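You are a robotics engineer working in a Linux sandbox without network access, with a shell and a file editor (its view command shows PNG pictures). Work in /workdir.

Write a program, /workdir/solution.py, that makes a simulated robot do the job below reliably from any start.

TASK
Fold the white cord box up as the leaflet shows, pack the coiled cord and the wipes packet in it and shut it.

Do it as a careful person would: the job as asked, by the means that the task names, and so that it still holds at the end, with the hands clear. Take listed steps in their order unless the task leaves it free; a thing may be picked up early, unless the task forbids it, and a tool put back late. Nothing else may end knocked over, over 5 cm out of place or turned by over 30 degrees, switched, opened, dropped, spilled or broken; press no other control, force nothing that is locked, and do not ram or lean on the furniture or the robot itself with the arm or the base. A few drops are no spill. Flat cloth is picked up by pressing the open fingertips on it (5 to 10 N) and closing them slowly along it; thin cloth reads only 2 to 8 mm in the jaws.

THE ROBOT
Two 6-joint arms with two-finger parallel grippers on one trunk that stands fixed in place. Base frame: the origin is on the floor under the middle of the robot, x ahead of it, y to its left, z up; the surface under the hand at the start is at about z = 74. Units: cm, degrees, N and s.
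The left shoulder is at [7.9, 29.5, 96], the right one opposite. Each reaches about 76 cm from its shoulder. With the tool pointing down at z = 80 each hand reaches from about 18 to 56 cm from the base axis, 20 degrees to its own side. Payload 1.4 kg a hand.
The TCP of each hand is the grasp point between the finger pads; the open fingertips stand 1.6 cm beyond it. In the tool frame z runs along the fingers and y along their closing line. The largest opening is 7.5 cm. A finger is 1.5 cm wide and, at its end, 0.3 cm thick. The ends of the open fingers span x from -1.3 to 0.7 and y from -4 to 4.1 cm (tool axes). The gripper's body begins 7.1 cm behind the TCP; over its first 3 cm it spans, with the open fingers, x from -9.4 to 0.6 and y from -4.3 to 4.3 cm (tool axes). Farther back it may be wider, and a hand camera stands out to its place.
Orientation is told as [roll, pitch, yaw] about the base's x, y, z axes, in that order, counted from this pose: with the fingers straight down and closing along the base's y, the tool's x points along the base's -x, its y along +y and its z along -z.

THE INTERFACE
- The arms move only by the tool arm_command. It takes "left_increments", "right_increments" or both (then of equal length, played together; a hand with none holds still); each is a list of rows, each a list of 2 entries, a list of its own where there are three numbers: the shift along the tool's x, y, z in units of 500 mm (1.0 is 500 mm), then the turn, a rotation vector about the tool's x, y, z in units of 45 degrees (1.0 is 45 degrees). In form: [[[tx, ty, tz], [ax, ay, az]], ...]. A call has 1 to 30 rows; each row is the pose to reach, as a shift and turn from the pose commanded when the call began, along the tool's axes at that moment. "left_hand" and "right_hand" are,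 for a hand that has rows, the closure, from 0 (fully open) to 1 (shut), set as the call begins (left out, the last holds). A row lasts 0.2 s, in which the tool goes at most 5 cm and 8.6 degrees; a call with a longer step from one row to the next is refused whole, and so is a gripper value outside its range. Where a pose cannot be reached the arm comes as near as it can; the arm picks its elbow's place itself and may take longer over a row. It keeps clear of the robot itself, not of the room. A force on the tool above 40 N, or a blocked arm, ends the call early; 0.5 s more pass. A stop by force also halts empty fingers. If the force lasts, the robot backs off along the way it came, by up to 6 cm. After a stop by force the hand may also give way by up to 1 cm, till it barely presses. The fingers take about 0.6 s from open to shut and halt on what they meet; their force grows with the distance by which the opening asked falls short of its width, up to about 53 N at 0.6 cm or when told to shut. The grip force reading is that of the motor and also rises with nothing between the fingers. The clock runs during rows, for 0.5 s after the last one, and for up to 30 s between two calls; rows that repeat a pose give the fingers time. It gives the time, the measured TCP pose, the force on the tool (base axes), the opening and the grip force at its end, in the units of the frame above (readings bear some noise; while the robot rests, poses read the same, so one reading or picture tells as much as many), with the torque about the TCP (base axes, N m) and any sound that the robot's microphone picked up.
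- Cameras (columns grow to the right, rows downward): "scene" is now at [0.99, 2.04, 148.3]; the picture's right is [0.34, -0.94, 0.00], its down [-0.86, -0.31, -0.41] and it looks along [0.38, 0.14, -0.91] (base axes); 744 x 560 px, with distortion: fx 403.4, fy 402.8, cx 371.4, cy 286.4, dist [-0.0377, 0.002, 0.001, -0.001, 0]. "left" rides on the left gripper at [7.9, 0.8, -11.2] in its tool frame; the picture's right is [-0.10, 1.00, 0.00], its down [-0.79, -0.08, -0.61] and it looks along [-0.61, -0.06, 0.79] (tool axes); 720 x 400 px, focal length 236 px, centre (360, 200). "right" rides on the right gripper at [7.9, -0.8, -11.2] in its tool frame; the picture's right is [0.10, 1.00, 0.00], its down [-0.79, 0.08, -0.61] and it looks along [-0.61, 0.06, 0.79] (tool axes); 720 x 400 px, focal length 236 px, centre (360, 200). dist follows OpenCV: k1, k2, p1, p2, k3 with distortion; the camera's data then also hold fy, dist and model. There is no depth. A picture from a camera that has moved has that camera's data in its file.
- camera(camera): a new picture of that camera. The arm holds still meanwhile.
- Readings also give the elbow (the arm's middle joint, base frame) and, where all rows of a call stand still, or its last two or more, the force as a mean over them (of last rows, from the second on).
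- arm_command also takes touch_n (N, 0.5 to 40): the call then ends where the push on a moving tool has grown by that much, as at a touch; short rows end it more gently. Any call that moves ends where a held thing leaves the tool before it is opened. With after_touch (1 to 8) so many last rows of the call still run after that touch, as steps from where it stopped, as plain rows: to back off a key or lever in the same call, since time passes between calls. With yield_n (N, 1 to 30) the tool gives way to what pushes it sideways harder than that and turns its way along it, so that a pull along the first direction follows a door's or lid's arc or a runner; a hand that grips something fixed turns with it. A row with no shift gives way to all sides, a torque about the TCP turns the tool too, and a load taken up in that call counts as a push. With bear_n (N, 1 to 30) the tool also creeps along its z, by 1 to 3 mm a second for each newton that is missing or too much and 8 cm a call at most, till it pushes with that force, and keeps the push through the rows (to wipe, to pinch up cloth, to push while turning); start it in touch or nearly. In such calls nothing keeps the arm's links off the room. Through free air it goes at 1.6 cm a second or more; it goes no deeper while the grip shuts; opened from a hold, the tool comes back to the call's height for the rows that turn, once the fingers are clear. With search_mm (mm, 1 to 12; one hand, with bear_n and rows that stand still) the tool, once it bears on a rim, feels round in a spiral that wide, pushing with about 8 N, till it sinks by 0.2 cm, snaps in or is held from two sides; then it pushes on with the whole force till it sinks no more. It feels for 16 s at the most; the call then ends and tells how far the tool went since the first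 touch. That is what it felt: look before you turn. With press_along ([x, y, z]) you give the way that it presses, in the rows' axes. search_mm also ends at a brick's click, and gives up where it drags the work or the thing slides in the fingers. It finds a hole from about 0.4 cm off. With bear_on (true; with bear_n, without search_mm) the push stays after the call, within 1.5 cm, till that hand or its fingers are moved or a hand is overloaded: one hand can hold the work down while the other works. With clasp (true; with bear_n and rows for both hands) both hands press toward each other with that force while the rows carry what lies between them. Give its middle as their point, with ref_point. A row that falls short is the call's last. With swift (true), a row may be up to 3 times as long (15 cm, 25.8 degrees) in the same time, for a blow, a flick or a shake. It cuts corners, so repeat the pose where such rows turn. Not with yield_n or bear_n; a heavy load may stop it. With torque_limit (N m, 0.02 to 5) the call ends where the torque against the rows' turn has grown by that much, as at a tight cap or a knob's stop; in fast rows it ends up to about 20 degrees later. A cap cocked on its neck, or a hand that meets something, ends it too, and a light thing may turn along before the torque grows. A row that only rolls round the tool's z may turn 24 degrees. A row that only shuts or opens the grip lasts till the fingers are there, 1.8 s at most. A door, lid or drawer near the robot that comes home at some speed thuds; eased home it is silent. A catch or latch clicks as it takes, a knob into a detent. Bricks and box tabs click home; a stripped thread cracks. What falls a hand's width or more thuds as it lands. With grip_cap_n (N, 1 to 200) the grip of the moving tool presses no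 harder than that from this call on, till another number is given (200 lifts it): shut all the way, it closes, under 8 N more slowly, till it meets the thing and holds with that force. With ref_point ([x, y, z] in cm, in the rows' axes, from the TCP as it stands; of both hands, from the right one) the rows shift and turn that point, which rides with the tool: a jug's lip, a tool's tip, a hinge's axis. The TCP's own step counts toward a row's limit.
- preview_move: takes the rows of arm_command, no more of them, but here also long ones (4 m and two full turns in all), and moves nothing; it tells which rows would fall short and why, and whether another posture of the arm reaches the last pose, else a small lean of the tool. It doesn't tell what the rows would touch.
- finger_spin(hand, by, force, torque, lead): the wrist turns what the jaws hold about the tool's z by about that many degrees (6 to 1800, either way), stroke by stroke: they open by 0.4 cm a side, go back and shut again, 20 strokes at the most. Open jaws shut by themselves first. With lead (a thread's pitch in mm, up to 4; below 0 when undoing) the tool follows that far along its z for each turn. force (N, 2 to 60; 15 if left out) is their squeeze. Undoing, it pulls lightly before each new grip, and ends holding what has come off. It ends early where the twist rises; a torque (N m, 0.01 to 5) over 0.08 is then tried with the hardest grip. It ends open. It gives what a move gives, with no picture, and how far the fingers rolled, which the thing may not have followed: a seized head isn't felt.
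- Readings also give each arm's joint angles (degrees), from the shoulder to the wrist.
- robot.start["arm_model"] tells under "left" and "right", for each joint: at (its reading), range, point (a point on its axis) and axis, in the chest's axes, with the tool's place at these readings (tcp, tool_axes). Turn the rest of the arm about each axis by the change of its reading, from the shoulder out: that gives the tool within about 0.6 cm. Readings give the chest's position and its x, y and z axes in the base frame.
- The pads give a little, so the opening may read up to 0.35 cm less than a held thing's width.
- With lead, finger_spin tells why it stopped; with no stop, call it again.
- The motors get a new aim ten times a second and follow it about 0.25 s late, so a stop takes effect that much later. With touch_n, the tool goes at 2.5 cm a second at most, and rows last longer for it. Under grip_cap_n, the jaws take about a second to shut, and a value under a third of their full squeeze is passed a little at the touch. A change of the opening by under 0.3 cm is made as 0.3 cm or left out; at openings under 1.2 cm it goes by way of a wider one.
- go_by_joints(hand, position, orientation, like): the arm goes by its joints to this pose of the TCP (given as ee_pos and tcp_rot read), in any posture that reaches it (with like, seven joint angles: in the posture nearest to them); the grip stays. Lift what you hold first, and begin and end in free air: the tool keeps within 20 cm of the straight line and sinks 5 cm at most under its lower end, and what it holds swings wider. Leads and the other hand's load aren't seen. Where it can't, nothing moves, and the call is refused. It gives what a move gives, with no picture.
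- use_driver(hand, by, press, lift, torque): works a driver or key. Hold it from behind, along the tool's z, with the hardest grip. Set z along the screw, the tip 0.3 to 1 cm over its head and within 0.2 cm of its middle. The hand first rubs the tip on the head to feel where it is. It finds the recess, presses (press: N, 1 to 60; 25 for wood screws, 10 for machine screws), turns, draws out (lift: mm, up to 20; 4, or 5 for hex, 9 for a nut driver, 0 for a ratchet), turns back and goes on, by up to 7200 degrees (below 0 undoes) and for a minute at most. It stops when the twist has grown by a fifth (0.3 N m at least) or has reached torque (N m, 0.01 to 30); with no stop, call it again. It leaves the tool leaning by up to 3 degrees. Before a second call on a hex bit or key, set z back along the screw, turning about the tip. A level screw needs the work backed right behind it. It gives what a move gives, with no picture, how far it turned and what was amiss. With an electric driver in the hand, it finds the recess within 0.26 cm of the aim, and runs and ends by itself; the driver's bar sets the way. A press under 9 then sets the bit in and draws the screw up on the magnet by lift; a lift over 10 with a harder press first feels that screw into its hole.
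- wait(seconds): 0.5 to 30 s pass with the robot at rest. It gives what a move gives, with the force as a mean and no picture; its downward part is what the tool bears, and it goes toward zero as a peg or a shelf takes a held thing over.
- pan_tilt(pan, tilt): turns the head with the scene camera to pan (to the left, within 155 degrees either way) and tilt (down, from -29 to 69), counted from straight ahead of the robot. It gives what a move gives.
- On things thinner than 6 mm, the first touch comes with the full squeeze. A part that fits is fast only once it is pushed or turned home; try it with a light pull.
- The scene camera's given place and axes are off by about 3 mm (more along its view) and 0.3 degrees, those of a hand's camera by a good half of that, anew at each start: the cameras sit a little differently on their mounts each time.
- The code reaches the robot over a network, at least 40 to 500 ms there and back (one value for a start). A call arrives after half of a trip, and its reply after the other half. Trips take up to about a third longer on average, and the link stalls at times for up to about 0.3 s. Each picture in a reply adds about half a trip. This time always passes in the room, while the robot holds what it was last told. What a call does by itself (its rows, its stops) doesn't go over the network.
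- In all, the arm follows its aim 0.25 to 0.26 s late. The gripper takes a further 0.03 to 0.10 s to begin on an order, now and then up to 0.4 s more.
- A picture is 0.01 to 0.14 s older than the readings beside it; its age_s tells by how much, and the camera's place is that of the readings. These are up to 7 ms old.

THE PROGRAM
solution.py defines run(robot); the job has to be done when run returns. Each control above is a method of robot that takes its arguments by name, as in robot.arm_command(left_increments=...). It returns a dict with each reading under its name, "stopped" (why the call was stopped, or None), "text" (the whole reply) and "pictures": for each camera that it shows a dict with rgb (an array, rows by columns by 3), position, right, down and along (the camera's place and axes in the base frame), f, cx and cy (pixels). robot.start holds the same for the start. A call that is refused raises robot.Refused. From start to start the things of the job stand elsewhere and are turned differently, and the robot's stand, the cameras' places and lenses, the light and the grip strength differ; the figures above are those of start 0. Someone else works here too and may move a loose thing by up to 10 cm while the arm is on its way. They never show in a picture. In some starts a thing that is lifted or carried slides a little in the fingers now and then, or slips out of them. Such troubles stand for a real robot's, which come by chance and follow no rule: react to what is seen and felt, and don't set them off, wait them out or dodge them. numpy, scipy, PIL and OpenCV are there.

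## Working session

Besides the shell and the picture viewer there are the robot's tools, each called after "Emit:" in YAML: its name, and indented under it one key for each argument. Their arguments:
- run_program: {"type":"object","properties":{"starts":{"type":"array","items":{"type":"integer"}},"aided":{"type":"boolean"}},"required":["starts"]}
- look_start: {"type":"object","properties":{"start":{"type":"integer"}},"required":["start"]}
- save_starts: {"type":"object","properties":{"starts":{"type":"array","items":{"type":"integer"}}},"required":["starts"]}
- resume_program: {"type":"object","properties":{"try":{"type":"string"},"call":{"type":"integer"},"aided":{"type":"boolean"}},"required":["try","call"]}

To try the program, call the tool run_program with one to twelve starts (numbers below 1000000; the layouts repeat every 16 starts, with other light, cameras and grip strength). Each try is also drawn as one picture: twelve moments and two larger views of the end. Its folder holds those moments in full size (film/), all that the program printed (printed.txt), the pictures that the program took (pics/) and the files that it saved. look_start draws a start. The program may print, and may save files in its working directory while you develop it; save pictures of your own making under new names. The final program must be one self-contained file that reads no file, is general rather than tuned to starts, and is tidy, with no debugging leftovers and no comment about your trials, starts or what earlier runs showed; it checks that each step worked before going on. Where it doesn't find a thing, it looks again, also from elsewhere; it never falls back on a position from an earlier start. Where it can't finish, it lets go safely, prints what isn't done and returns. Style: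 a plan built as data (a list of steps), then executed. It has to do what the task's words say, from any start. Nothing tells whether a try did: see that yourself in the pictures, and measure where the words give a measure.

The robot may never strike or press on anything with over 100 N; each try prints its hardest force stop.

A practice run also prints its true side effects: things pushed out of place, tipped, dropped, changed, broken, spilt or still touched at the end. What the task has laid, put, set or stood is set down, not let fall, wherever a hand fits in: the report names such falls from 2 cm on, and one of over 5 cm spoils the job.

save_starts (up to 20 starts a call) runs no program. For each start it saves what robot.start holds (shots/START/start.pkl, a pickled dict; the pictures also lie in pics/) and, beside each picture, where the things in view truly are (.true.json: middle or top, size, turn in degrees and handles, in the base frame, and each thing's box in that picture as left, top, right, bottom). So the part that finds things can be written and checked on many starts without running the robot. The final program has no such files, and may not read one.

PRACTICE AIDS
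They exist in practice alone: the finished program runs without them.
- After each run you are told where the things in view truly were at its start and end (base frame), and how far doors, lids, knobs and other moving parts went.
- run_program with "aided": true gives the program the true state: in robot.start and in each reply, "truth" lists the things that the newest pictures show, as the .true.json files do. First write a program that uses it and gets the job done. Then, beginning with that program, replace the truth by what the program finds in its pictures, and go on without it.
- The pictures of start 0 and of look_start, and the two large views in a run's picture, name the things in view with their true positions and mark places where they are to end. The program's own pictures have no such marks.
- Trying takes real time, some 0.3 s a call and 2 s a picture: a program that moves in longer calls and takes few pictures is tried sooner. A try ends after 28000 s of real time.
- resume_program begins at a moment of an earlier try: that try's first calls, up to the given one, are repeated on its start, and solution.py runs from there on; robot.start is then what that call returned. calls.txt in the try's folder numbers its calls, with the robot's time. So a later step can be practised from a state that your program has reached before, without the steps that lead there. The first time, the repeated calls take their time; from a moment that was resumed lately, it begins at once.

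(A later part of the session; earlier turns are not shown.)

View /workdir/v/a.png

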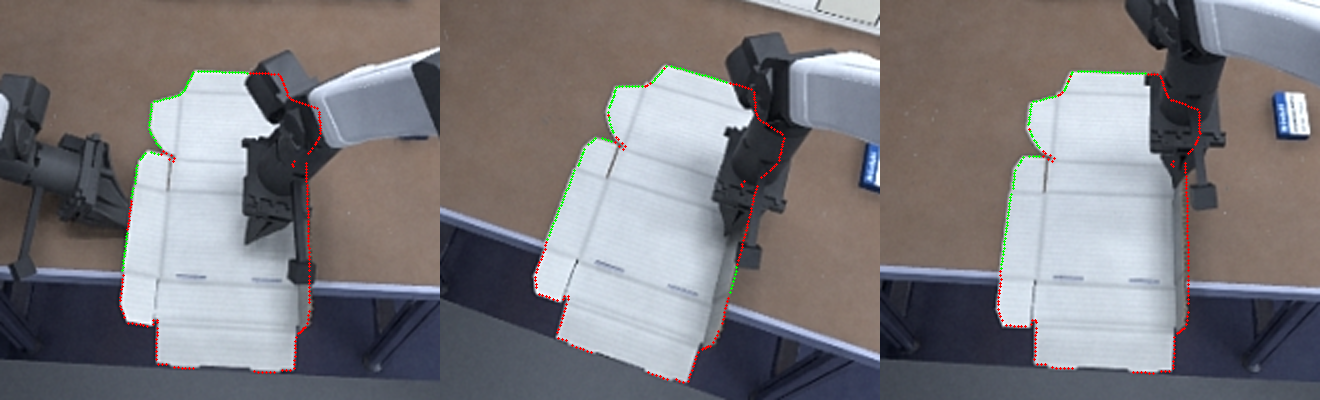

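```bash
cd /workdir && ls && wc -l src/*.py && cat mk.sh && cat src/a_geom.py src/b_arm.py
```

```text
ba.py
ba2.py
body.py
e1.py
err.py
err2.py
final.py
fits.pkl
head.py
kin.py
lg.sh
lib0.py
lib1.py
mk.sh
mock.py
mos.py
old
per.py
pics
reach.py
reach2.py
runs
shots
solution.py
src
start0
sub.py
t1.py
t2.py
t3.py
v
vis.py
   97 src/a_geom.py
  153 src/b_arm.py
  116 src/c_card.py
  268 src/d_see.py
  166 src/e_rig.py
  175 src/f_job.py
  259 src/g_fold.py
  240 src/h_pack.py
   59 src/i_plan.py
  117 src/x_dev.py
 1650 total
# mk.sh final | mk.sh [checkpoint file] ; env STOP, MAXFAIL, EXP
cat src/[a-i]_*.py > final.py
if [ "$1" = final ]; then cp final.py solution.py; python3 -c "import solution"; exit; fi
cat final.py src/x_dev.py $EXP > solution.py
echo "STOP=${STOP:-100};MAXFAIL=${MAXFAIL:-4}" >> solution.py
python3 - "$1" <<'Q'
import sys,base64,zlib,pickle
f=sys.argv[1]
if f:
    b=open(f,'rb').read();print('resume at call',pickle.loads(b)['n'])
    open('solution.py','a').write('\nSTATE=%r\n'%base64.b64encode(zlib.compress(b)))
else: open('solution.py','a').write('\nSTATE=None\n')
Q
cd /tmp && python3 -c "import runpy;runpy.run_path('/workdir/solution.py')"
"""Fold the cord box as its leaflet shows, pack the cord and the wipes, and shut it."""
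import re
from itertools import chain, product, takewhile

import cv2
import numpy as np
from scipy.ndimage import map_coordinates
from scipy.optimize import least_squares
from scipy.spatial import ConvexHull
from scipy.spatial.transform import Rotation

HANDS = ("left", "right")
SIGN = {"left": 1, "right": -1}
TABLE_Z = 74.0
TIP = 1.65                                  # fingertips beyond the TCP, cm
DOWN = np.diag([-1.0, 1.0, -1.0])           # tool axes with the fingers straight down


class Failure(Exception):
    """A step could not be done."""


# ---------------------------------------------------------------- poses (4 x 4, cm)

def turn(axis, degrees):
    """Rotation matrix about an axis."""
    x, y, z = np.asarray(axis, float) / np.linalg.norm(axis)
    k = np.array([[0, -z, y], [z, 0, -x], [-y, x, 0]])
    a = np.radians(degrees)
    return np.eye(3) + np.sin(a) * k + (1 - np.cos(a)) * k @ k


def from_rotvec(degrees):
    size = np.linalg.norm(degrees)
    return turn(degrees, size) if size > 1e-9 else np.eye(3)


def to_rotvec(matrix):
    return np.degrees(cv2.Rodrigues(np.ascontiguousarray(matrix))[0].ravel()) if np.trace(matrix) < 2.99 \
        else np.degrees([matrix[2, 1] - matrix[1, 2], matrix[0, 2] - matrix[2, 0], matrix[1, 0] - matrix[0, 1]]) / 2


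def pose(position=(0, 0, 0), rotation=None):
    out = np.eye(4)
    out[:3, 3] = position
    if rotation is not None:
        out[:3, :3] = rotation
    return out


def small_pose(x):
    """Pose from a rotation vector (degrees) and a shift."""
    return pose(x[3:6], from_rotvec(x[:3]))


def flat_pose(x, y, yaw, z=0.0):
    return pose((x, y, z), turn((0, 0, 1), yaw))


def up(height):
    return pose((0, 0, height))


def heading(a):
    """Degrees by which a pose's first axis is turned about the vertical."""
    return np.degrees(np.arctan2(a[1, 0], a[0, 0]))


def hinge_pose(point, axis, degrees):
    rotation = turn(axis, degrees)
    return pose(point - rotation @ point, rotation)


def inverse(a):
    return pose(-a[:3, :3].T @ a[:3, 3], a[:3, :3].T)


def apply(a, points):
    return np.asarray(points, float) @ a[:3, :3].T + a[:3, 3]


def rpy(roll, pitch, yaw):
    return Rotation.from_euler("xyz", [roll, pitch, yaw], degrees=True).as_matrix() @ DOWN


def close_to(a, b, distance, degrees):
    gap = inverse(a) @ b
    return np.linalg.norm(gap[:2, 3]) < distance and abs(heading(gap)) < degrees


def between(a, b, step, swing):
    """Poses from a (left out) to b, at most step cm and swing degrees apart."""
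    spin = to_rotvec(a[:3, :3].T @ b[:3, :3])
    shift = b[:3, 3] - a[:3, 3]
    n = max(1, int(np.ceil(max(np.linalg.norm(shift) / step, np.linalg.norm(spin) / swing) - 1e-6)))
    return [pose(a[:3, 3] + shift * i / n, a[:3, :3] @ from_rotvec(spin * i / n)) for i in range(1, n + 1)]


# ---------------------------------------------------------------- one arm

JOINTS = [0, 1, 3, 4, 5, 6]                 # the readings' joints that really move
FRICTION = np.array([0.40, 1.25, 0.85, 0.70, 0.62, 0.65])   # degrees a joint trails its command
STIFFNESS = np.array([80.0, 80.0, 80.0, 10.0, 10.0, 10.0])  # N m a radian
TRAIL_BIAS = np.array([0.0, 0.0, -0.2, 0.0, 0.0, 0.0])
# Prior spread of: joint offsets (6), base turn and shift (6), tool turn and shift (6), backlash (6)
ERROR_SPREAD = np.array([2, 3, 3, 3, 3, 3, .7, 1.2, .7, 1.5, 1, 1, 1.5, .5, 2, .25, .25, .25, .25, .05, .05, .1, .1, .15])


class Arm:
    """Kinematics of one arm, and the learned difference between its readings and its true pose."""

    def __init__(self, side, start):
        model = start["arm_model"][side]
        chest = pose(start["chest position"], np.array(start["chest axes"], float).T)
        self.side = side
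        self.zero = np.array(model["at"], float)[JOINTS]
        self.limits = np.array(model["range"], float)[JOINTS]
        self.points = apply(chest, np.array(model["point"])[JOINTS])
        self.axes = np.array(model["axis"], float)[JOINTS] @ chest[:3, :3].T
        self.axes /= np.linalg.norm(self.axes, axis=1)[:, None]
        self.home = chest @ pose(model["tcp"], Rotation.from_matrix(np.array(model["tool_axes"]).T).as_matrix())
        self.cross = np.array([[[0, -z, y], [z, 0, -x], [-y, x, 0]] for x, y, z in self.axes])
        self.cross2 = self.cross @ self.cross
        self.error = np.zeros(len(ERROR_SPREAD))
        self.to_fingers = np.eye(4)         # from the tool as its camera implies it to the real fingers
        self.sightings = []
        self.play = np.zeros(6)             # the side, -1 to 1, from which each joint came
        self.lead = np.zeros(6)             # how far each joint's command is ahead of its aim
        self.push = np.zeros(3)             # the force that the fingertips are to exert
        self.q = None
        self.read(start)
        self.command = self.reading
        self.aim = self.q.copy()

    def read(self, reply):
        self.reading = pose(reply[self.side + "_ee_pos"], rpy(*reply[self.side + "_tcp_rot"]))
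        q = self.solve(self.reading, np.array(reply[self.side + "_joint angles"], float)[JOINTS], margin=-9)[0]
        self.moved = np.zeros(6) if self.q is None else q - self.q
        self.play = np.clip(self.play + self.moved / 0.3, -1, 1)
        self.q = q
        self.width = reply[self.side + "_gripper_width"]
        self.force = np.array(reply[self.side + "_ft_force"], float)

    def chain(self, q):
        """The nominal tool pose, and each joint's point and axis."""
        angles = np.radians(q - self.zero)
        turns = np.eye(3) + np.sin(angles)[:, None, None] * self.cross + (1 - np.cos(angles))[:, None, None] * self.cross2
        rotation, shift, points, axes = np.eye(3), np.zeros(3), [], []
        for point, axis, step in zip(self.points, self.axes, turns):
            points.append(rotation @ point + shift)
            axes.append(rotation @ axis)
            rotation = rotation @ step
            shift = points[-1] - rotation @ point
        return pose(shift, rotation) @ self.home, np.array(points), np.array(axes)

    def solve(self, target, seed, margin=2.5):
        """Joint angles for a nominal pose, and by how much (cm) they miss it."""
        q = np.array(seed, float)
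        for _ in range(40):
            tool, points, axes = self.chain(q)
            gap = np.r_[target[:3, 3] - tool[:3, 3], 0.2 * to_rotvec(target[:3, :3] @ tool[:3, :3].T)]
            if np.linalg.norm(gap) < 2e-3:
                break
            jacobian = np.r_[np.radians(np.cross(axes, tool[:3, 3] - points).T), 0.2 * axes.T]
            step = np.linalg.solve(jacobian.T @ jacobian + 1e-4 * np.eye(6), jacobian.T @ gap)
            moved = np.clip(q + step * min(1, 25 / np.abs(step).max()), self.limits[:, 0] + margin, self.limits[:, 1] - margin)
            if np.abs(moved - q).max() < 1e-3:
                break
            q = moved
        return q, np.linalg.norm(gap)

    def base_error(self, error):
        return pose(self.points[0]) @ small_pose(error[6:12]) @ pose(-self.points[0])

    def seen_pose(self, q, play, error):
        return self.base_error(error) @ self.chain(q + error[:6] - error[18:] * play)[0] @ small_pose(error[12:18])

    def true_pose(self):
        return self.seen_pose(self.q, self.play, self.error) @ self.to_fingers

    def joints_for(self, target, seed):
        """Joint readings at which the real fingers are at the target (backlash aside), and the miss."""
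        nominal = inverse(self.base_error(self.error)) @ target @ inverse(small_pose(self.error[12:18]) @ self.to_fingers)
        offset = self.error[:6]
        self.limits += offset[:, None]
        q, miss = self.solve(nominal, seed + offset)
        self.limits -= offset[:, None]
        return q - offset, miss

    def learn(self):
        """Fit the error model to all sightings: (joints, play, seen tool pose, weight matrix)."""
        def misfit(x):
            error = x * ERROR_SPREAD
            rows = [x]
            for q, play, seen, weight in self.sightings:
                gap = inverse(seen) @ self.seen_pose(q, play, error)
                rows.append(weight @ np.r_[to_rotvec(gap[:3, :3]), gap[:3, 3]])
            return np.concatenate(rows)
        fit = least_squares(misfit, self.error / ERROR_SPREAD, loss="soft_l1", f_scale=2.0, max_nfev=12)
        self.error = fit.x * ERROR_SPREAD

    def commands(self, path, pushes):
        """Nominal poses to command so that the real fingers follow the path and push, soft joints and all."""
        out = []
        for target, self.push in zip(path, pushes):
            q, miss = self.joints_for(target, self.aim)
            if miss > 0.25:
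                raise Failure("the %s arm cannot reach %s" % (self.side, np.round(target[:3, 3], 1)))
            self.lead = np.clip(self.lead + (q - self.aim) * FRICTION / 0.15, -FRICTION, FRICTION)
            self.aim = q
            out.append(self.command_now())
        return out

    def give(self):
        """Degrees that each joint gives way for each newton at the fingertips."""
        tool, points, axes = self.chain(self.aim)
        return np.degrees(np.cross(axes, apply(tool, (0, 0, TIP)) - points) / 100 / STIFFNESS[:, None])

    def command_now(self):
        self.sent = self.aim + self.lead + self.error[18:] * np.clip(self.lead / FRICTION, -1, 1) + self.give() @ self.push
        return self.chain(np.clip(self.sent + TRAIL_BIAS, self.limits[:, 0] + 0.7, self.limits[:, 1] - 0.7))[0]

    def tip_stiffness(self):
        """Force at the fingertips for each cm that they are pushed aside."""
        tool, points, axes = self.chain(self.aim)
        levers = np.cross(axes, apply(tool, (0, 0, TIP)) - points)
        return np.linalg.inv(levers.T @ (levers / STIFFNESS[:, None]) / 100)

    def adapt(self, limit):
        """Tell the load on the fingertips from the joints' friction, and aim anew with it."""
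        give, ahead = self.give(), self.sent - self.q
        load = np.clip(give @ self.push, ahead - FRICTION, ahead + FRICTION)
        load = np.where(self.moved * np.sign(self.lead) > 0.1, ahead - np.sign(self.lead) * FRICTION, load)
        push = np.linalg.lstsq(give / FRICTION[:, None], load / FRICTION, rcond=None)[0]
        rest = np.clip(load - give @ push, -FRICTION, FRICTION)
        self.push = push * min(1, limit / (np.linalg.norm(push) + 1e-9))
        gap = self.aim + self.error[18:] * self.play - self.q
        self.lead = np.sign(np.where(np.abs(gap) > 0.06, gap, self.lead)) * FRICTION + 0.9 * rest
        return self.command_now()

    def correct(self):
        """The next command that takes the joints from where they stick to their aim."""
        gap = self.aim + self.error[18:] * self.play - self.q
        for j in range(6):
            if abs(gap[j]) > 0.06:
                same_way = gap[j] * self.lead[j] > 0
                self.lead[j] = self.lead[j] + gap[j] if same_way else np.sign(gap[j]) * FRICTION[j] * 0.95
        self.lead = np.clip(self.lead, -2.5 * FRICTION, 2.5 * FRICTION)
        return self.command_now()
```

```bash
cd /workdir && cat src/c_card.py src/d_see.py
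```

```text
# ---------------------------------------------------------------- the card
# Box frame: origin on the table under the middle of the floor panel; u toward the lid, v to the left, w up.

CARD = 0.3


def mirrored(half):
    return half + [(u, -v) for u, v in reversed(half)]


def make_panels():
    """name: (parent, hinge point, hinge axis, outline while flat)"""
    panels = {
        "floor": (None, (0, 0), (1, 0), mirrored([(6.23, 8.42), (-6.27, 8.42)])),
        "front wall": ("floor", (-6.27, 0), (0, 1), mirrored([(-6.27, 8.55), (-11.0, 8.55)])),
        "wall top": ("front wall", (-11.0, 0), (0, 1), mirrored([(-11.0, 8.15), (-11.68, 8.15)])),
        "inner wall": ("wall top", (-11.68, 0), (0, 1), mirrored(
            [(-11.68, 8.15), (-16.13, 7.9), (-16.13, 6.25), (-16.43, 6.1), (-16.43, 3.1), (-16.13, 2.95)])),
        "back wall": ("floor", (6.23, 0), (0, -1), mirrored([(10.92, 8.42), (6.23, 8.42)])),
        "lid": ("back wall", (10.92, 0), (0, -1), mirrored([(22.5, 7.95), (10.92, 7.95)])),
        "lid flap": ("lid", (22.5, 0), (0, -1), mirrored([(26.55, 6.33), (22.5, 7.53)])),
    }
    for side, s in SIGN.items():
        def outline(points):
            return [(u, s * v) for u, v in points][::s]
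        panels[side + " side"] = ("floor", (0, s * 8.42), (s, 0), outline(
            [(5.9, 8.42), (5.9, 13.12), (-5.92, 13.12), (-5.92, 8.42)]))
        panels[side + " front ear"] = (side + " side", (-5.92, 0), (0, 1), outline(
            [(-5.92, 8.7), (-5.92, 12.96), (-9.75, 12.96), (-11.85, 11.92), (-11.85, 8.7)]))
        panels[side + " back ear"] = (side + " side", (5.9, 0), (0, -1), outline(
            [(11.54, 8.7), (11.54, 11.93), (9.45, 12.96), (5.9, 12.96), (5.9, 8.7)]))
        panels[side + " lid wing"] = ("lid", (0, s * 7.95), (s, 0), outline(
            [(22.0, 7.95), (20.52, 11.9), (16.15, 11.9), (14.3, 11.05), (12.55, 9.75), (11.85, 8.7), (11.65, 7.95)]))
    return panels


PANELS = make_panels()


def panel_poses(angles):
    """Where each panel is in the box frame at these fold angles (degrees; left out: flat)."""
    poses = {}
    for name, (parent, point, axis, _) in PANELS.items():
        poses[name] = np.eye(4) if parent is None else \
            poses[parent] @ hinge_pose(np.array([*point, CARD / 2]), (*axis, 0), angles.get(name, 0.0))
    return poses


def panel_rims(spacing=0.45):
    """For each panel, points along its outline, their outward normals, and which of them lie on a cut edge."""
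    outlines = {name: np.array(panel[3], np.float32) for name, panel in PANELS.items()}
    rims = {}
    for name, outline in outlines.items():
        rows = []
        for a, b in zip(outline, np.roll(outline, -1, axis=0)):
            length = float(np.linalg.norm(b - a))
            along = (b - a) / length
            normal = np.array([along[1], -along[0]])
            for s in np.arange(0.3, length - 0.25, spacing):
                beyond = tuple(float(x) for x in a + along * s + 0.1 * normal)
                cut = all(cv2.pointPolygonTest(other, beyond, False) < 0 for other in outlines.values())
                rows.append([*(a + along * s), 0, *normal, 0, cut])
        rows = np.array(rows, float)
        rims[name] = rows[:, :3], rows[:, 3:6], rows[:, 6] > 0
    return rims


RIMS = panel_rims()
HULLS = {name: ConvexHull(panel[3]).equations for name, panel in PANELS.items()}


def panel_corners(box, angles):
    """Each panel's corners in the room."""
    return [apply(box @ place, [(u, v, CARD / 2) for u, v in PANELS[name][3]]) for name, place in panel_poses(angles).items()]


def crossings(poses, eye, points):
    """For each panel, where the rays from the eye through the points meet it (1: at the point; inf: nowhere)."""
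    out = {}
    for name, place in poses.items():
        start, ends = apply(inverse(place), eye), apply(inverse(place), points)
        share = (CARD / 2 - start[2]) / (ends[:, 2] - start[2] + 1e-9)
        hits = start[:2] + (ends[:, :2] - start[:2]) * share[:, None]
        inside = (hits @ HULLS[name][:, :2].T + HULLS[name][:, 2] < 0.05).all(axis=1)
        out[name] = np.where(inside & (share > 0), share, np.inf)
    return out


class Outline:
    """The edges that an eye sees from white card to the mat, or to the dark cut edge of a panel that stands before it."""

    def __init__(self, box, angles, eye, names=PANELS):
        poses, eye = panel_poses(angles), apply(inverse(box), eye)
        self.parts, ridges = {}, []
        for name in names:
            (points, normals, cut), local_eye = RIMS[name], apply(inverse(poses[name]), eye)
            face = CARD * (local_eye[2] > CARD / 2)
            sight = local_eye - points
            sight /= np.linalg.norm(sight, axis=1)[:, None]
            within = apply(poses[name], points - 0.2 * normals + (0, 0, face))
            hidden = np.min([share for other, share in crossings(poses, eye, within).items() if other != name], axis=0) < 1
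            beside = points + (0, 0, face) + normals * (0.35 / np.maximum(np.abs(sight[:, 2]), 0.04))[:, None]
            behind = np.min(list(crossings(poses, eye, apply(poses[name], beside)).values()), axis=0)
            ridge = np.isfinite(behind) & (behind > 1.02) & cut & ((sight * normals).sum(axis=1) > 0.6)
            keep = ~hidden & (ridge | np.isinf(behind) & (np.abs(sight[:, 2]) > 0.2))
            points = points + np.outer(np.where(ridge, CARD - face, face), (0, 0, 1))
            dark = np.where(ridge[:, None], (0, 0, 2 * face / CARD - 1), normals)
            self.parts[name] = np.array([(points + 0.05 * shift)[keep] for shift in (0, np.cross(normals, (0, 0, 1)), dark)])
            ridges.append(ridge[keep])
        self.ridge = np.concatenate(ridges)

    def points(self, box, angles):
        """In the room: the edge points, a second point along the edge for each, and a third on its dark side."""
        poses = panel_poses(angles)
        return np.concatenate([apply(box @ poses[name], part) for name, part in self.parts.items()], axis=1)


# ---------------------------------------------------------------- pictures

CELL = 0.4                                  # cm, of the map of the table
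MAP = np.stack(np.meshgrid(np.arange(0, 90, CELL), np.arange(-60, 70, CELL), [TABLE_Z], indexing="ij"), -1)[:, :, 0]
CORD_RADIUS, CORD_WALL = 3.8, 1.6           # of the coil's middle line, and its thickness
WIPES_SIZE = np.array([7.0, 4.2, 1.7])


def on_map(polygons):
    """Which cells of the map these polygons cover."""
    covered = np.zeros(MAP.shape[:2], np.uint8)
    for polygon in polygons:
        cells = (np.asarray(polygon)[:, 1::-1] - MAP[0, 0, 1::-1]) / CELL
        cv2.fillPoly(covered, [np.round(cells * 16).astype(np.int32)], 1, shift=4)
    return covered > 0


def look_up(cells, points):
    """A map's values at these points."""
    return map_coordinates(cells, np.moveaxis((points[..., :2] - MAP[0, 0, :2]) / CELL, -1, 0), order=1, mode="nearest")


def distance_to(cells):
    return cv2.distanceTransform((~cells).astype(np.uint8), cv2.DIST_L2, 5) * CELL


def blobs(mask):
    """The connected parts of a mask, largest first."""
    _, labels, stats, _ = cv2.connectedComponentsWithStats(mask.astype(np.uint8))
    return (labels == 1 + i for i in np.argsort(-stats[1:, cv2.CC_STAT_AREA]))


class View:
    """A picture, its camera, and what its pixels look like beside the brown of the mat."""

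    def __init__(self, picture):
        axes = np.array([picture["right"], picture["down"], picture["along"]], float).T
        self.pose = pose(picture["position"], Rotation.from_matrix(axes).as_matrix())
        self.focal = np.array([picture["f"], picture.get("fy", picture["f"])], float)
        self.centre = np.array([picture["cx"], picture["cy"]], float)
        self.dist = np.array(picture.get("dist", np.zeros(5)), float)
        image = np.asarray(picture["rgb"], np.float32) + 2
        smooth = cv2.GaussianBlur(image, (0, 0), 0.8)
        self.size = np.array(image.shape[1::-1])
        brown = self.find_brown(smooth)
        self.grey = (image[..., 1:] / brown[1:]).mean(axis=2)
        red, green, blue = (smooth / brown).transpose(2, 0, 1)
        bright, cold, greenish = (red + green + blue) / 3, np.log(blue / red), np.log(green / red)
        self.mat = (cold < 0.18) & (bright > 0.25) & (bright < 1.55)
        self.white = (cold > 0.15) & (cold < 0.6) & (bright > 1.1)
        self.teal = (greenish > 0.55) & (cold - greenish < 0.33) & (green > 0.6)
        self.blue = (cold > 0.8) & (cold - greenish > 0.42) & (blue > 0.6)
        self.bluish = (cold > 0.62) & (cold - greenish > 0.33) & (blue > 0.6)

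    def find_brown(self, image):
        """The colour of the warmest tenth of what the picture shows of the table in front of the robot."""
        pixels = np.mgrid[2:self.size[0]:4, 2:self.size[1]:4].reshape(2, -1).T
        x, y, _ = self.shadow(apply(self.pose, 100 * np.c_[(pixels - self.centre) / self.focal, np.ones(len(pixels))])).T
        columns, rows = pixels[(x > 20) & (x < 62) & (np.abs(y - 5) < 42)].T
        if len(rows) < 50:
            raise Failure("the camera does not face the table")
        colours = image[rows, columns]
        warmth = np.log(colours[:, 0] / colours[:, 2]) * (colours[:, 0] > 60)
        return np.median(colours[np.abs(warmth - np.percentile(warmth, 92)) < 0.08], axis=0)

    def distort(self, x, y):
        k1, k2, p1, p2, k3 = self.dist
        r = np.minimum(x * x + y * y, 4.0)
        gain = 1 + r * (k1 + r * (k2 + r * k3))
        return x * gain + 2 * p1 * x * y + p2 * (r + 2 * x * x), y * gain + p1 * (r + 2 * y * y) + 2 * p2 * x * y

    def project(self, points, camera=None):
        local = apply(inverse(self.pose if camera is None else camera), points)
        depth = np.maximum(local[..., 2], 0.5)
        return np.stack(self.distort(local[..., 0] / depth, local[..., 1] / depth), -1) * self.focal + self.centre

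    def shadow(self, points):
        """The points of the table that these points hide."""
        eye = self.pose[:3, 3]
        return eye + (points - eye) * ((TABLE_Z - eye[2]) / np.minimum(points[:, 2] - eye[2], -1))[:, None]

    def sample(self, image, pixels):
        return map_coordinates(image.view(np.uint8) if image.dtype == bool else image,
                               [pixels[..., 1], pixels[..., 0]], output=np.float32, order=1)

    def from_above(self, image, height=0.0):
        """An image laid out on the map, as if all that it shows were this high over the table."""
        return self.sample(image, self.project(MAP + (0, 0, height)))

    def inside(self, pixels):
        return ((pixels > 1) & (pixels < self.size - 2)).all(axis=-1)

    def find_edges(self, pixels, normals, ridge, reach):
        """Along each normal, the step from white to the mat or, close by, to anything dark: (offset in pixels, found)."""
        offsets = np.arange(-reach - 5, reach + 5.01, 0.5)
        line = pixels[:, None] + normals[:, None] * offsets[None, :, None]
        grey, white, mat = self.sample(self.grey, line), self.sample(self.white, line) > 0.5, self.sample(self.mat, line) > 0.5
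        beyond = np.where(ridge[:, None], reach < 7, mat[:, 16:-4] | (reach < 7) & (grey[:, 16:-4] < 0.9))
        drop = (grey[:, 8:-12] - grey[:, 12:-8]) * white[:, 5:-15] * beyond * self.inside(line)[:, 10:-10]
        best = drop.argmax(axis=1)
        rows = np.arange(len(best))
        window = best[:, None] + np.arange(5, 16)
        slope = np.maximum(-np.diff(grey[rows[:, None], window], axis=1), 0) ** 2 + 1e-9
        offset = (slope * (offsets[window[:, :-1]] + 0.25)).sum(axis=1) / slope.sum(axis=1)
        return offset, drop[rows, best] > np.where(ridge, 0.3, 0.2)


def edge_normals(drawn):
    pixels, along, outside = drawn
    along = along - pixels
    normals = np.c_[along[:, 1], -along[:, 0]] / (np.linalg.norm(along, axis=1)[:, None] + 1e-9)
    return normals * np.sign(((outside - pixels) * normals).sum(axis=1))[:, None]


def fit_edges(view, draw, ridge, spread, reaches):
    """Fit parameters x (prior: 0 +- spread) so that the pixels draw(x) lie on the card's edges; gives x and its covariance."""
    x = np.zeros(len(spread))
    for reach in reaches:
        drawn = draw(x)
        normals = edge_normals(drawn)
        offsets, found = view.find_edges(drawn[0], normals, ridge, reach)
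        slopes = 50 * np.array([((draw(x + nudge)[0] - drawn[0]) * normals).sum(axis=1)[found] for nudge in np.diag(spread / 50)]).T
        offsets, step = offsets[found], np.zeros(len(x))
        for noise in max(0.5, reach / 4) * np.array([3, 2, 1.5, 1, 1, 1]):
            weights = 1 / (noise ** 2 + (offsets - slopes @ step) ** 2)
            covariance = np.linalg.inv(slopes.T @ (slopes * weights[:, None]) + np.eye(len(x)))
            step = covariance @ (slopes.T @ (weights * offsets) - x / spread)
        x = x + step * spread
    return x, covariance * np.outer(spread, spread)


def support(view, drawn, ridge):
    """How many of the drawn edge points the picture bears out, and how many it belies."""
    normals = edge_normals(drawn)
    offset, found = view.find_edges(drawn[0], normals, ridge, 2)
    missing = (view.sample(view.mat, drawn[0] - 3 * normals) > 0.5) & (view.sample(view.mat, drawn[0] - 5 * normals) > 0.5)
    return int((found & (np.abs(offset) < 1.3)).sum()), int((missing & ~found).sum())


def track_box(view, box, angles):
    """Refine the box's pose and the angles of its folds: (score, pose, angles), or None if the picture belies them."""
    names = list(angles)
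    spread = np.array([1.0, 1.0, 4.0] + [4.0] * len(names))
    for reaches in ((12, 6, 3), (3, 2)):
        outline = Outline(box, angles, view.pose[:3, 3])

        def state(x):
            return box @ flat_pose(*x[:3]), {name: angles[name] + change for name, change in zip(names, x[3:])}
        x, covariance = fit_edges(view, lambda x: view.project(outline.points(*state(x))), outline.ridge, spread, reaches)
        box, angles = state(x)
    borne, belied = support(view, view.project(outline.points(box, angles)), outline.ridge)
    sure = (np.sqrt(np.diag(covariance)[:3]) < (0.1, 0.1, 0.6)).all()
    return (borne - 2 * belied, box, angles) if sure and borne > max(35, 6 * belied, 0.4 * len(outline.ridge)) else None


def best_of(tracks):
    return max(filter(None, tracks), key=lambda track: track[0], default=None)


def scan_fold(view, box, angles, name):
    """The angle of one fold that fits the picture best."""
    family = [name]
    for other, panel in PANELS.items():
        if panel[0] in family:
            family.append(other)

    def score(angle):
        tried = {**angles, name: angle}
        outline = Outline(box, tried, view.pose[:3, 3], family)
        if not len(outline.ridge):
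            return 0
        borne, belied = support(view, view.project(outline.points(box, tried)), outline.ridge)
        return borne - belied
    tried = np.arange(-12, 103, 2)
    return float(tried[np.argmax(np.convolve([score(angle) for angle in tried], (1, 2, 1), "same"))])


def camera_lift(view, blank):
    """How much higher the camera is than it is said to be, going by the known size of the flat blank."""
    outline = Outline(blank, {}, view.pose[:3, 3])
    return fit_edges(view, lambda x: view.project(outline.points(blank @ flat_pose(*x[:3]), {}), up(x[3]) @ view.pose),
                     outline.ridge, np.array([1, 1, 3, 0.6]), (3, 2, 2))[0][3]


def search_box(view, angles, near, yaws):
    """Look for the box all over the table. near: a place from which to reckon how it looks."""
    evidence = view.from_above(view.white) - view.from_above(view.mat)
    half = int(32 / CELL)
    evidence = np.pad(evidence, half)
    row, column = np.round((np.asarray(near) - MAP[0, 0, :2]) / CELL).astype(int)
    found = []
    for yaw in yaws:
        shape = on_map(view.shadow(corners) for corners in panel_corners(flat_pose(*MAP[row, column, :2], yaw, TABLE_Z), angles))
        pattern = np.pad(np.where(shape, 1.0, -3.0 * (distance_to(shape) < 1.5)), half)
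        scores = cv2.matchTemplate(evidence, pattern[row:row + 2 * half + 1, column:column + 2 * half + 1].astype(np.float32), cv2.TM_CCORR)
        scores[(MAP[..., 0] < 15) | (MAP[..., 0] > 62) | (np.abs(MAP[..., 1]) > 45)] = 0
        found.append((scores.max(), yaw, MAP[np.unravel_index(scores.argmax(), scores.shape)]))
    found.sort(key=lambda entry: -entry[0])
    return best_of(track_box(view, flat_pose(x, y, yaw, z), angles) for _, yaw, (x, y, z) in found[:3])


def find_cord(view, lift=0.0):
    """The coil's pose (first axis across its two plugs), or None. lift: the height of what it lies on."""
    teal = view.from_above(view.teal, lift + CORD_WALL / 2)
    cells = np.arange(-15, 16) * CELL
    ring = np.abs(np.hypot(*np.meshgrid(cells, cells)) - CORD_RADIUS) < CORD_WALL / 2
    share = cv2.filter2D(teal, -1, np.where(ring, 1.0, -0.5) / ring.sum(), borderType=cv2.BORDER_CONSTANT)
    if share.max() < 0.3:
        return None
    middle = MAP[np.unravel_index(share.argmax(), share.shape)]
    near = (np.linalg.norm(MAP - middle, axis=2) < CORD_RADIUS + CORD_WALL) & (teal > 0.2)
    points, weights = MAP[near][:, :2], np.sqrt(teal[near])
    centre = least_squares(lambda c: (np.linalg.norm(points - c, axis=1) - CORD_RADIUS) * weights, middle[:2]).x
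    around = np.exp(2j * np.pi * np.arange(60) / 60)
    inside = np.c_[centre + 2.3 * np.c_[around.real, around.imag], np.full(60, TABLE_Z + lift + 0.6)]
    plugs = np.clip(view.sample(view.grey * ~view.teal, view.project(inside)) - 1.1, 0, 0.6)
    return flat_pose(*centre, np.degrees(np.angle((plugs * around ** 2).sum())) / 2, TABLE_Z + lift)


def find_wipes(view, allowed, lift=0.0):
    """The packet's pose (first axis along it), or None. allowed: the cells of the map where it may lie."""
    blue = (view.from_above(view.blue, lift + 1) > 0.4) & allowed
    blob = next(blobs(distance_to(blue) < 1), None)
    if blob is None or (blob & blue).sum() * CELL ** 2 < 2.5:
        return None
    middle = MAP[blob & blue].mean(axis=0)
    around = view.project(middle + np.array([(x, y, z) for x in (-8, 8) for y in (-8, 8) for z in (0, 3)]))
    (left, top), (right, bottom) = np.maximum(around.min(axis=0), 0).astype(int), around.max(axis=0).astype(int)
    window = np.s_[top:bottom, left:right]
    evidence = cv2.resize((2.0 * view.blue[window] + 0.6 * view.white[window] - view.mat[window] + 0.15).astype(np.float32),
                          None, fx=2, fy=2)
    corners = np.array([(x, y, z) for x in (-0.5, 0.5) for y in (-0.5, 0.5) for z in (0, 1)]) * WIPES_SIZE

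    def score(x):
        pixels = (view.project(apply(flat_pose(*x, TABLE_Z + lift), corners)) - (left, top)) * 2 + 0.5
        mask = np.zeros(evidence.shape, np.uint8)
        cv2.fillConvexPoly(mask, cv2.convexHull(np.round(pixels * 16).astype(np.int32)), 1, shift=4)
        return float(evidence[mask > 0].sum())
    best = max(((middle[0] + dx, middle[1] + dy, yaw) for dx in (-1.5, 0, 1.5) for dy in (-1.5, 0, 1.5)
                for yaw in range(0, 180, 15)), key=score)
    for size in (1, 1, 0.5, 0.5, 0.25, 0.25, 0.12, 0.12, 0.06):
        best = max((np.add(best, np.multiply(move, (size, size, 12 * size))) for move in product((0, -1, 1), repeat=3)), key=score)
    return flat_pose(*best, TABLE_Z + lift)


def find_mat(view):
    """The cells of the map where bare mat is seen."""
    mat = ((view.from_above(view.mat) > 0.5) & (MAP[..., 0] > 15)).astype(np.uint8)
    mat = cv2.morphologyEx(cv2.morphologyEx(mat, cv2.MORPH_OPEN, np.ones((3, 3))), cv2.MORPH_CLOSE, np.ones((4, 4)))
    parts = [blob for blob in blobs(mat) if blob.sum() * CELL ** 2 > 60]
    if not parts:
        raise Failure("the mat is not to be seen")
    return np.any(parts, axis=0)


class Table:
    """The bounds of the mat, and how far ahead of the robot it is free."""

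    def __init__(self, view, blank):
        mat = find_mat(view)
        x, y = MAP[mat][:, :2].T
        self.near, self.right = np.percentile(x, 0.3), np.percentile(y, 0.3)
        clear = mat | (distance_to(on_map(panel_corners(blank, {}))) < 0.5)
        ends = np.where(clear, MAP[..., 0], 0).max(axis=0)
        self.far = np.percentile(ends[(MAP[0, :, 1] > -12) & (MAP[0, :, 1] < 25)], 5)
        self.cells = distance_to(on_map([cv2.convexHull(MAP[clear][:, :2].astype(np.float32))[:, 0]])) < 1
```

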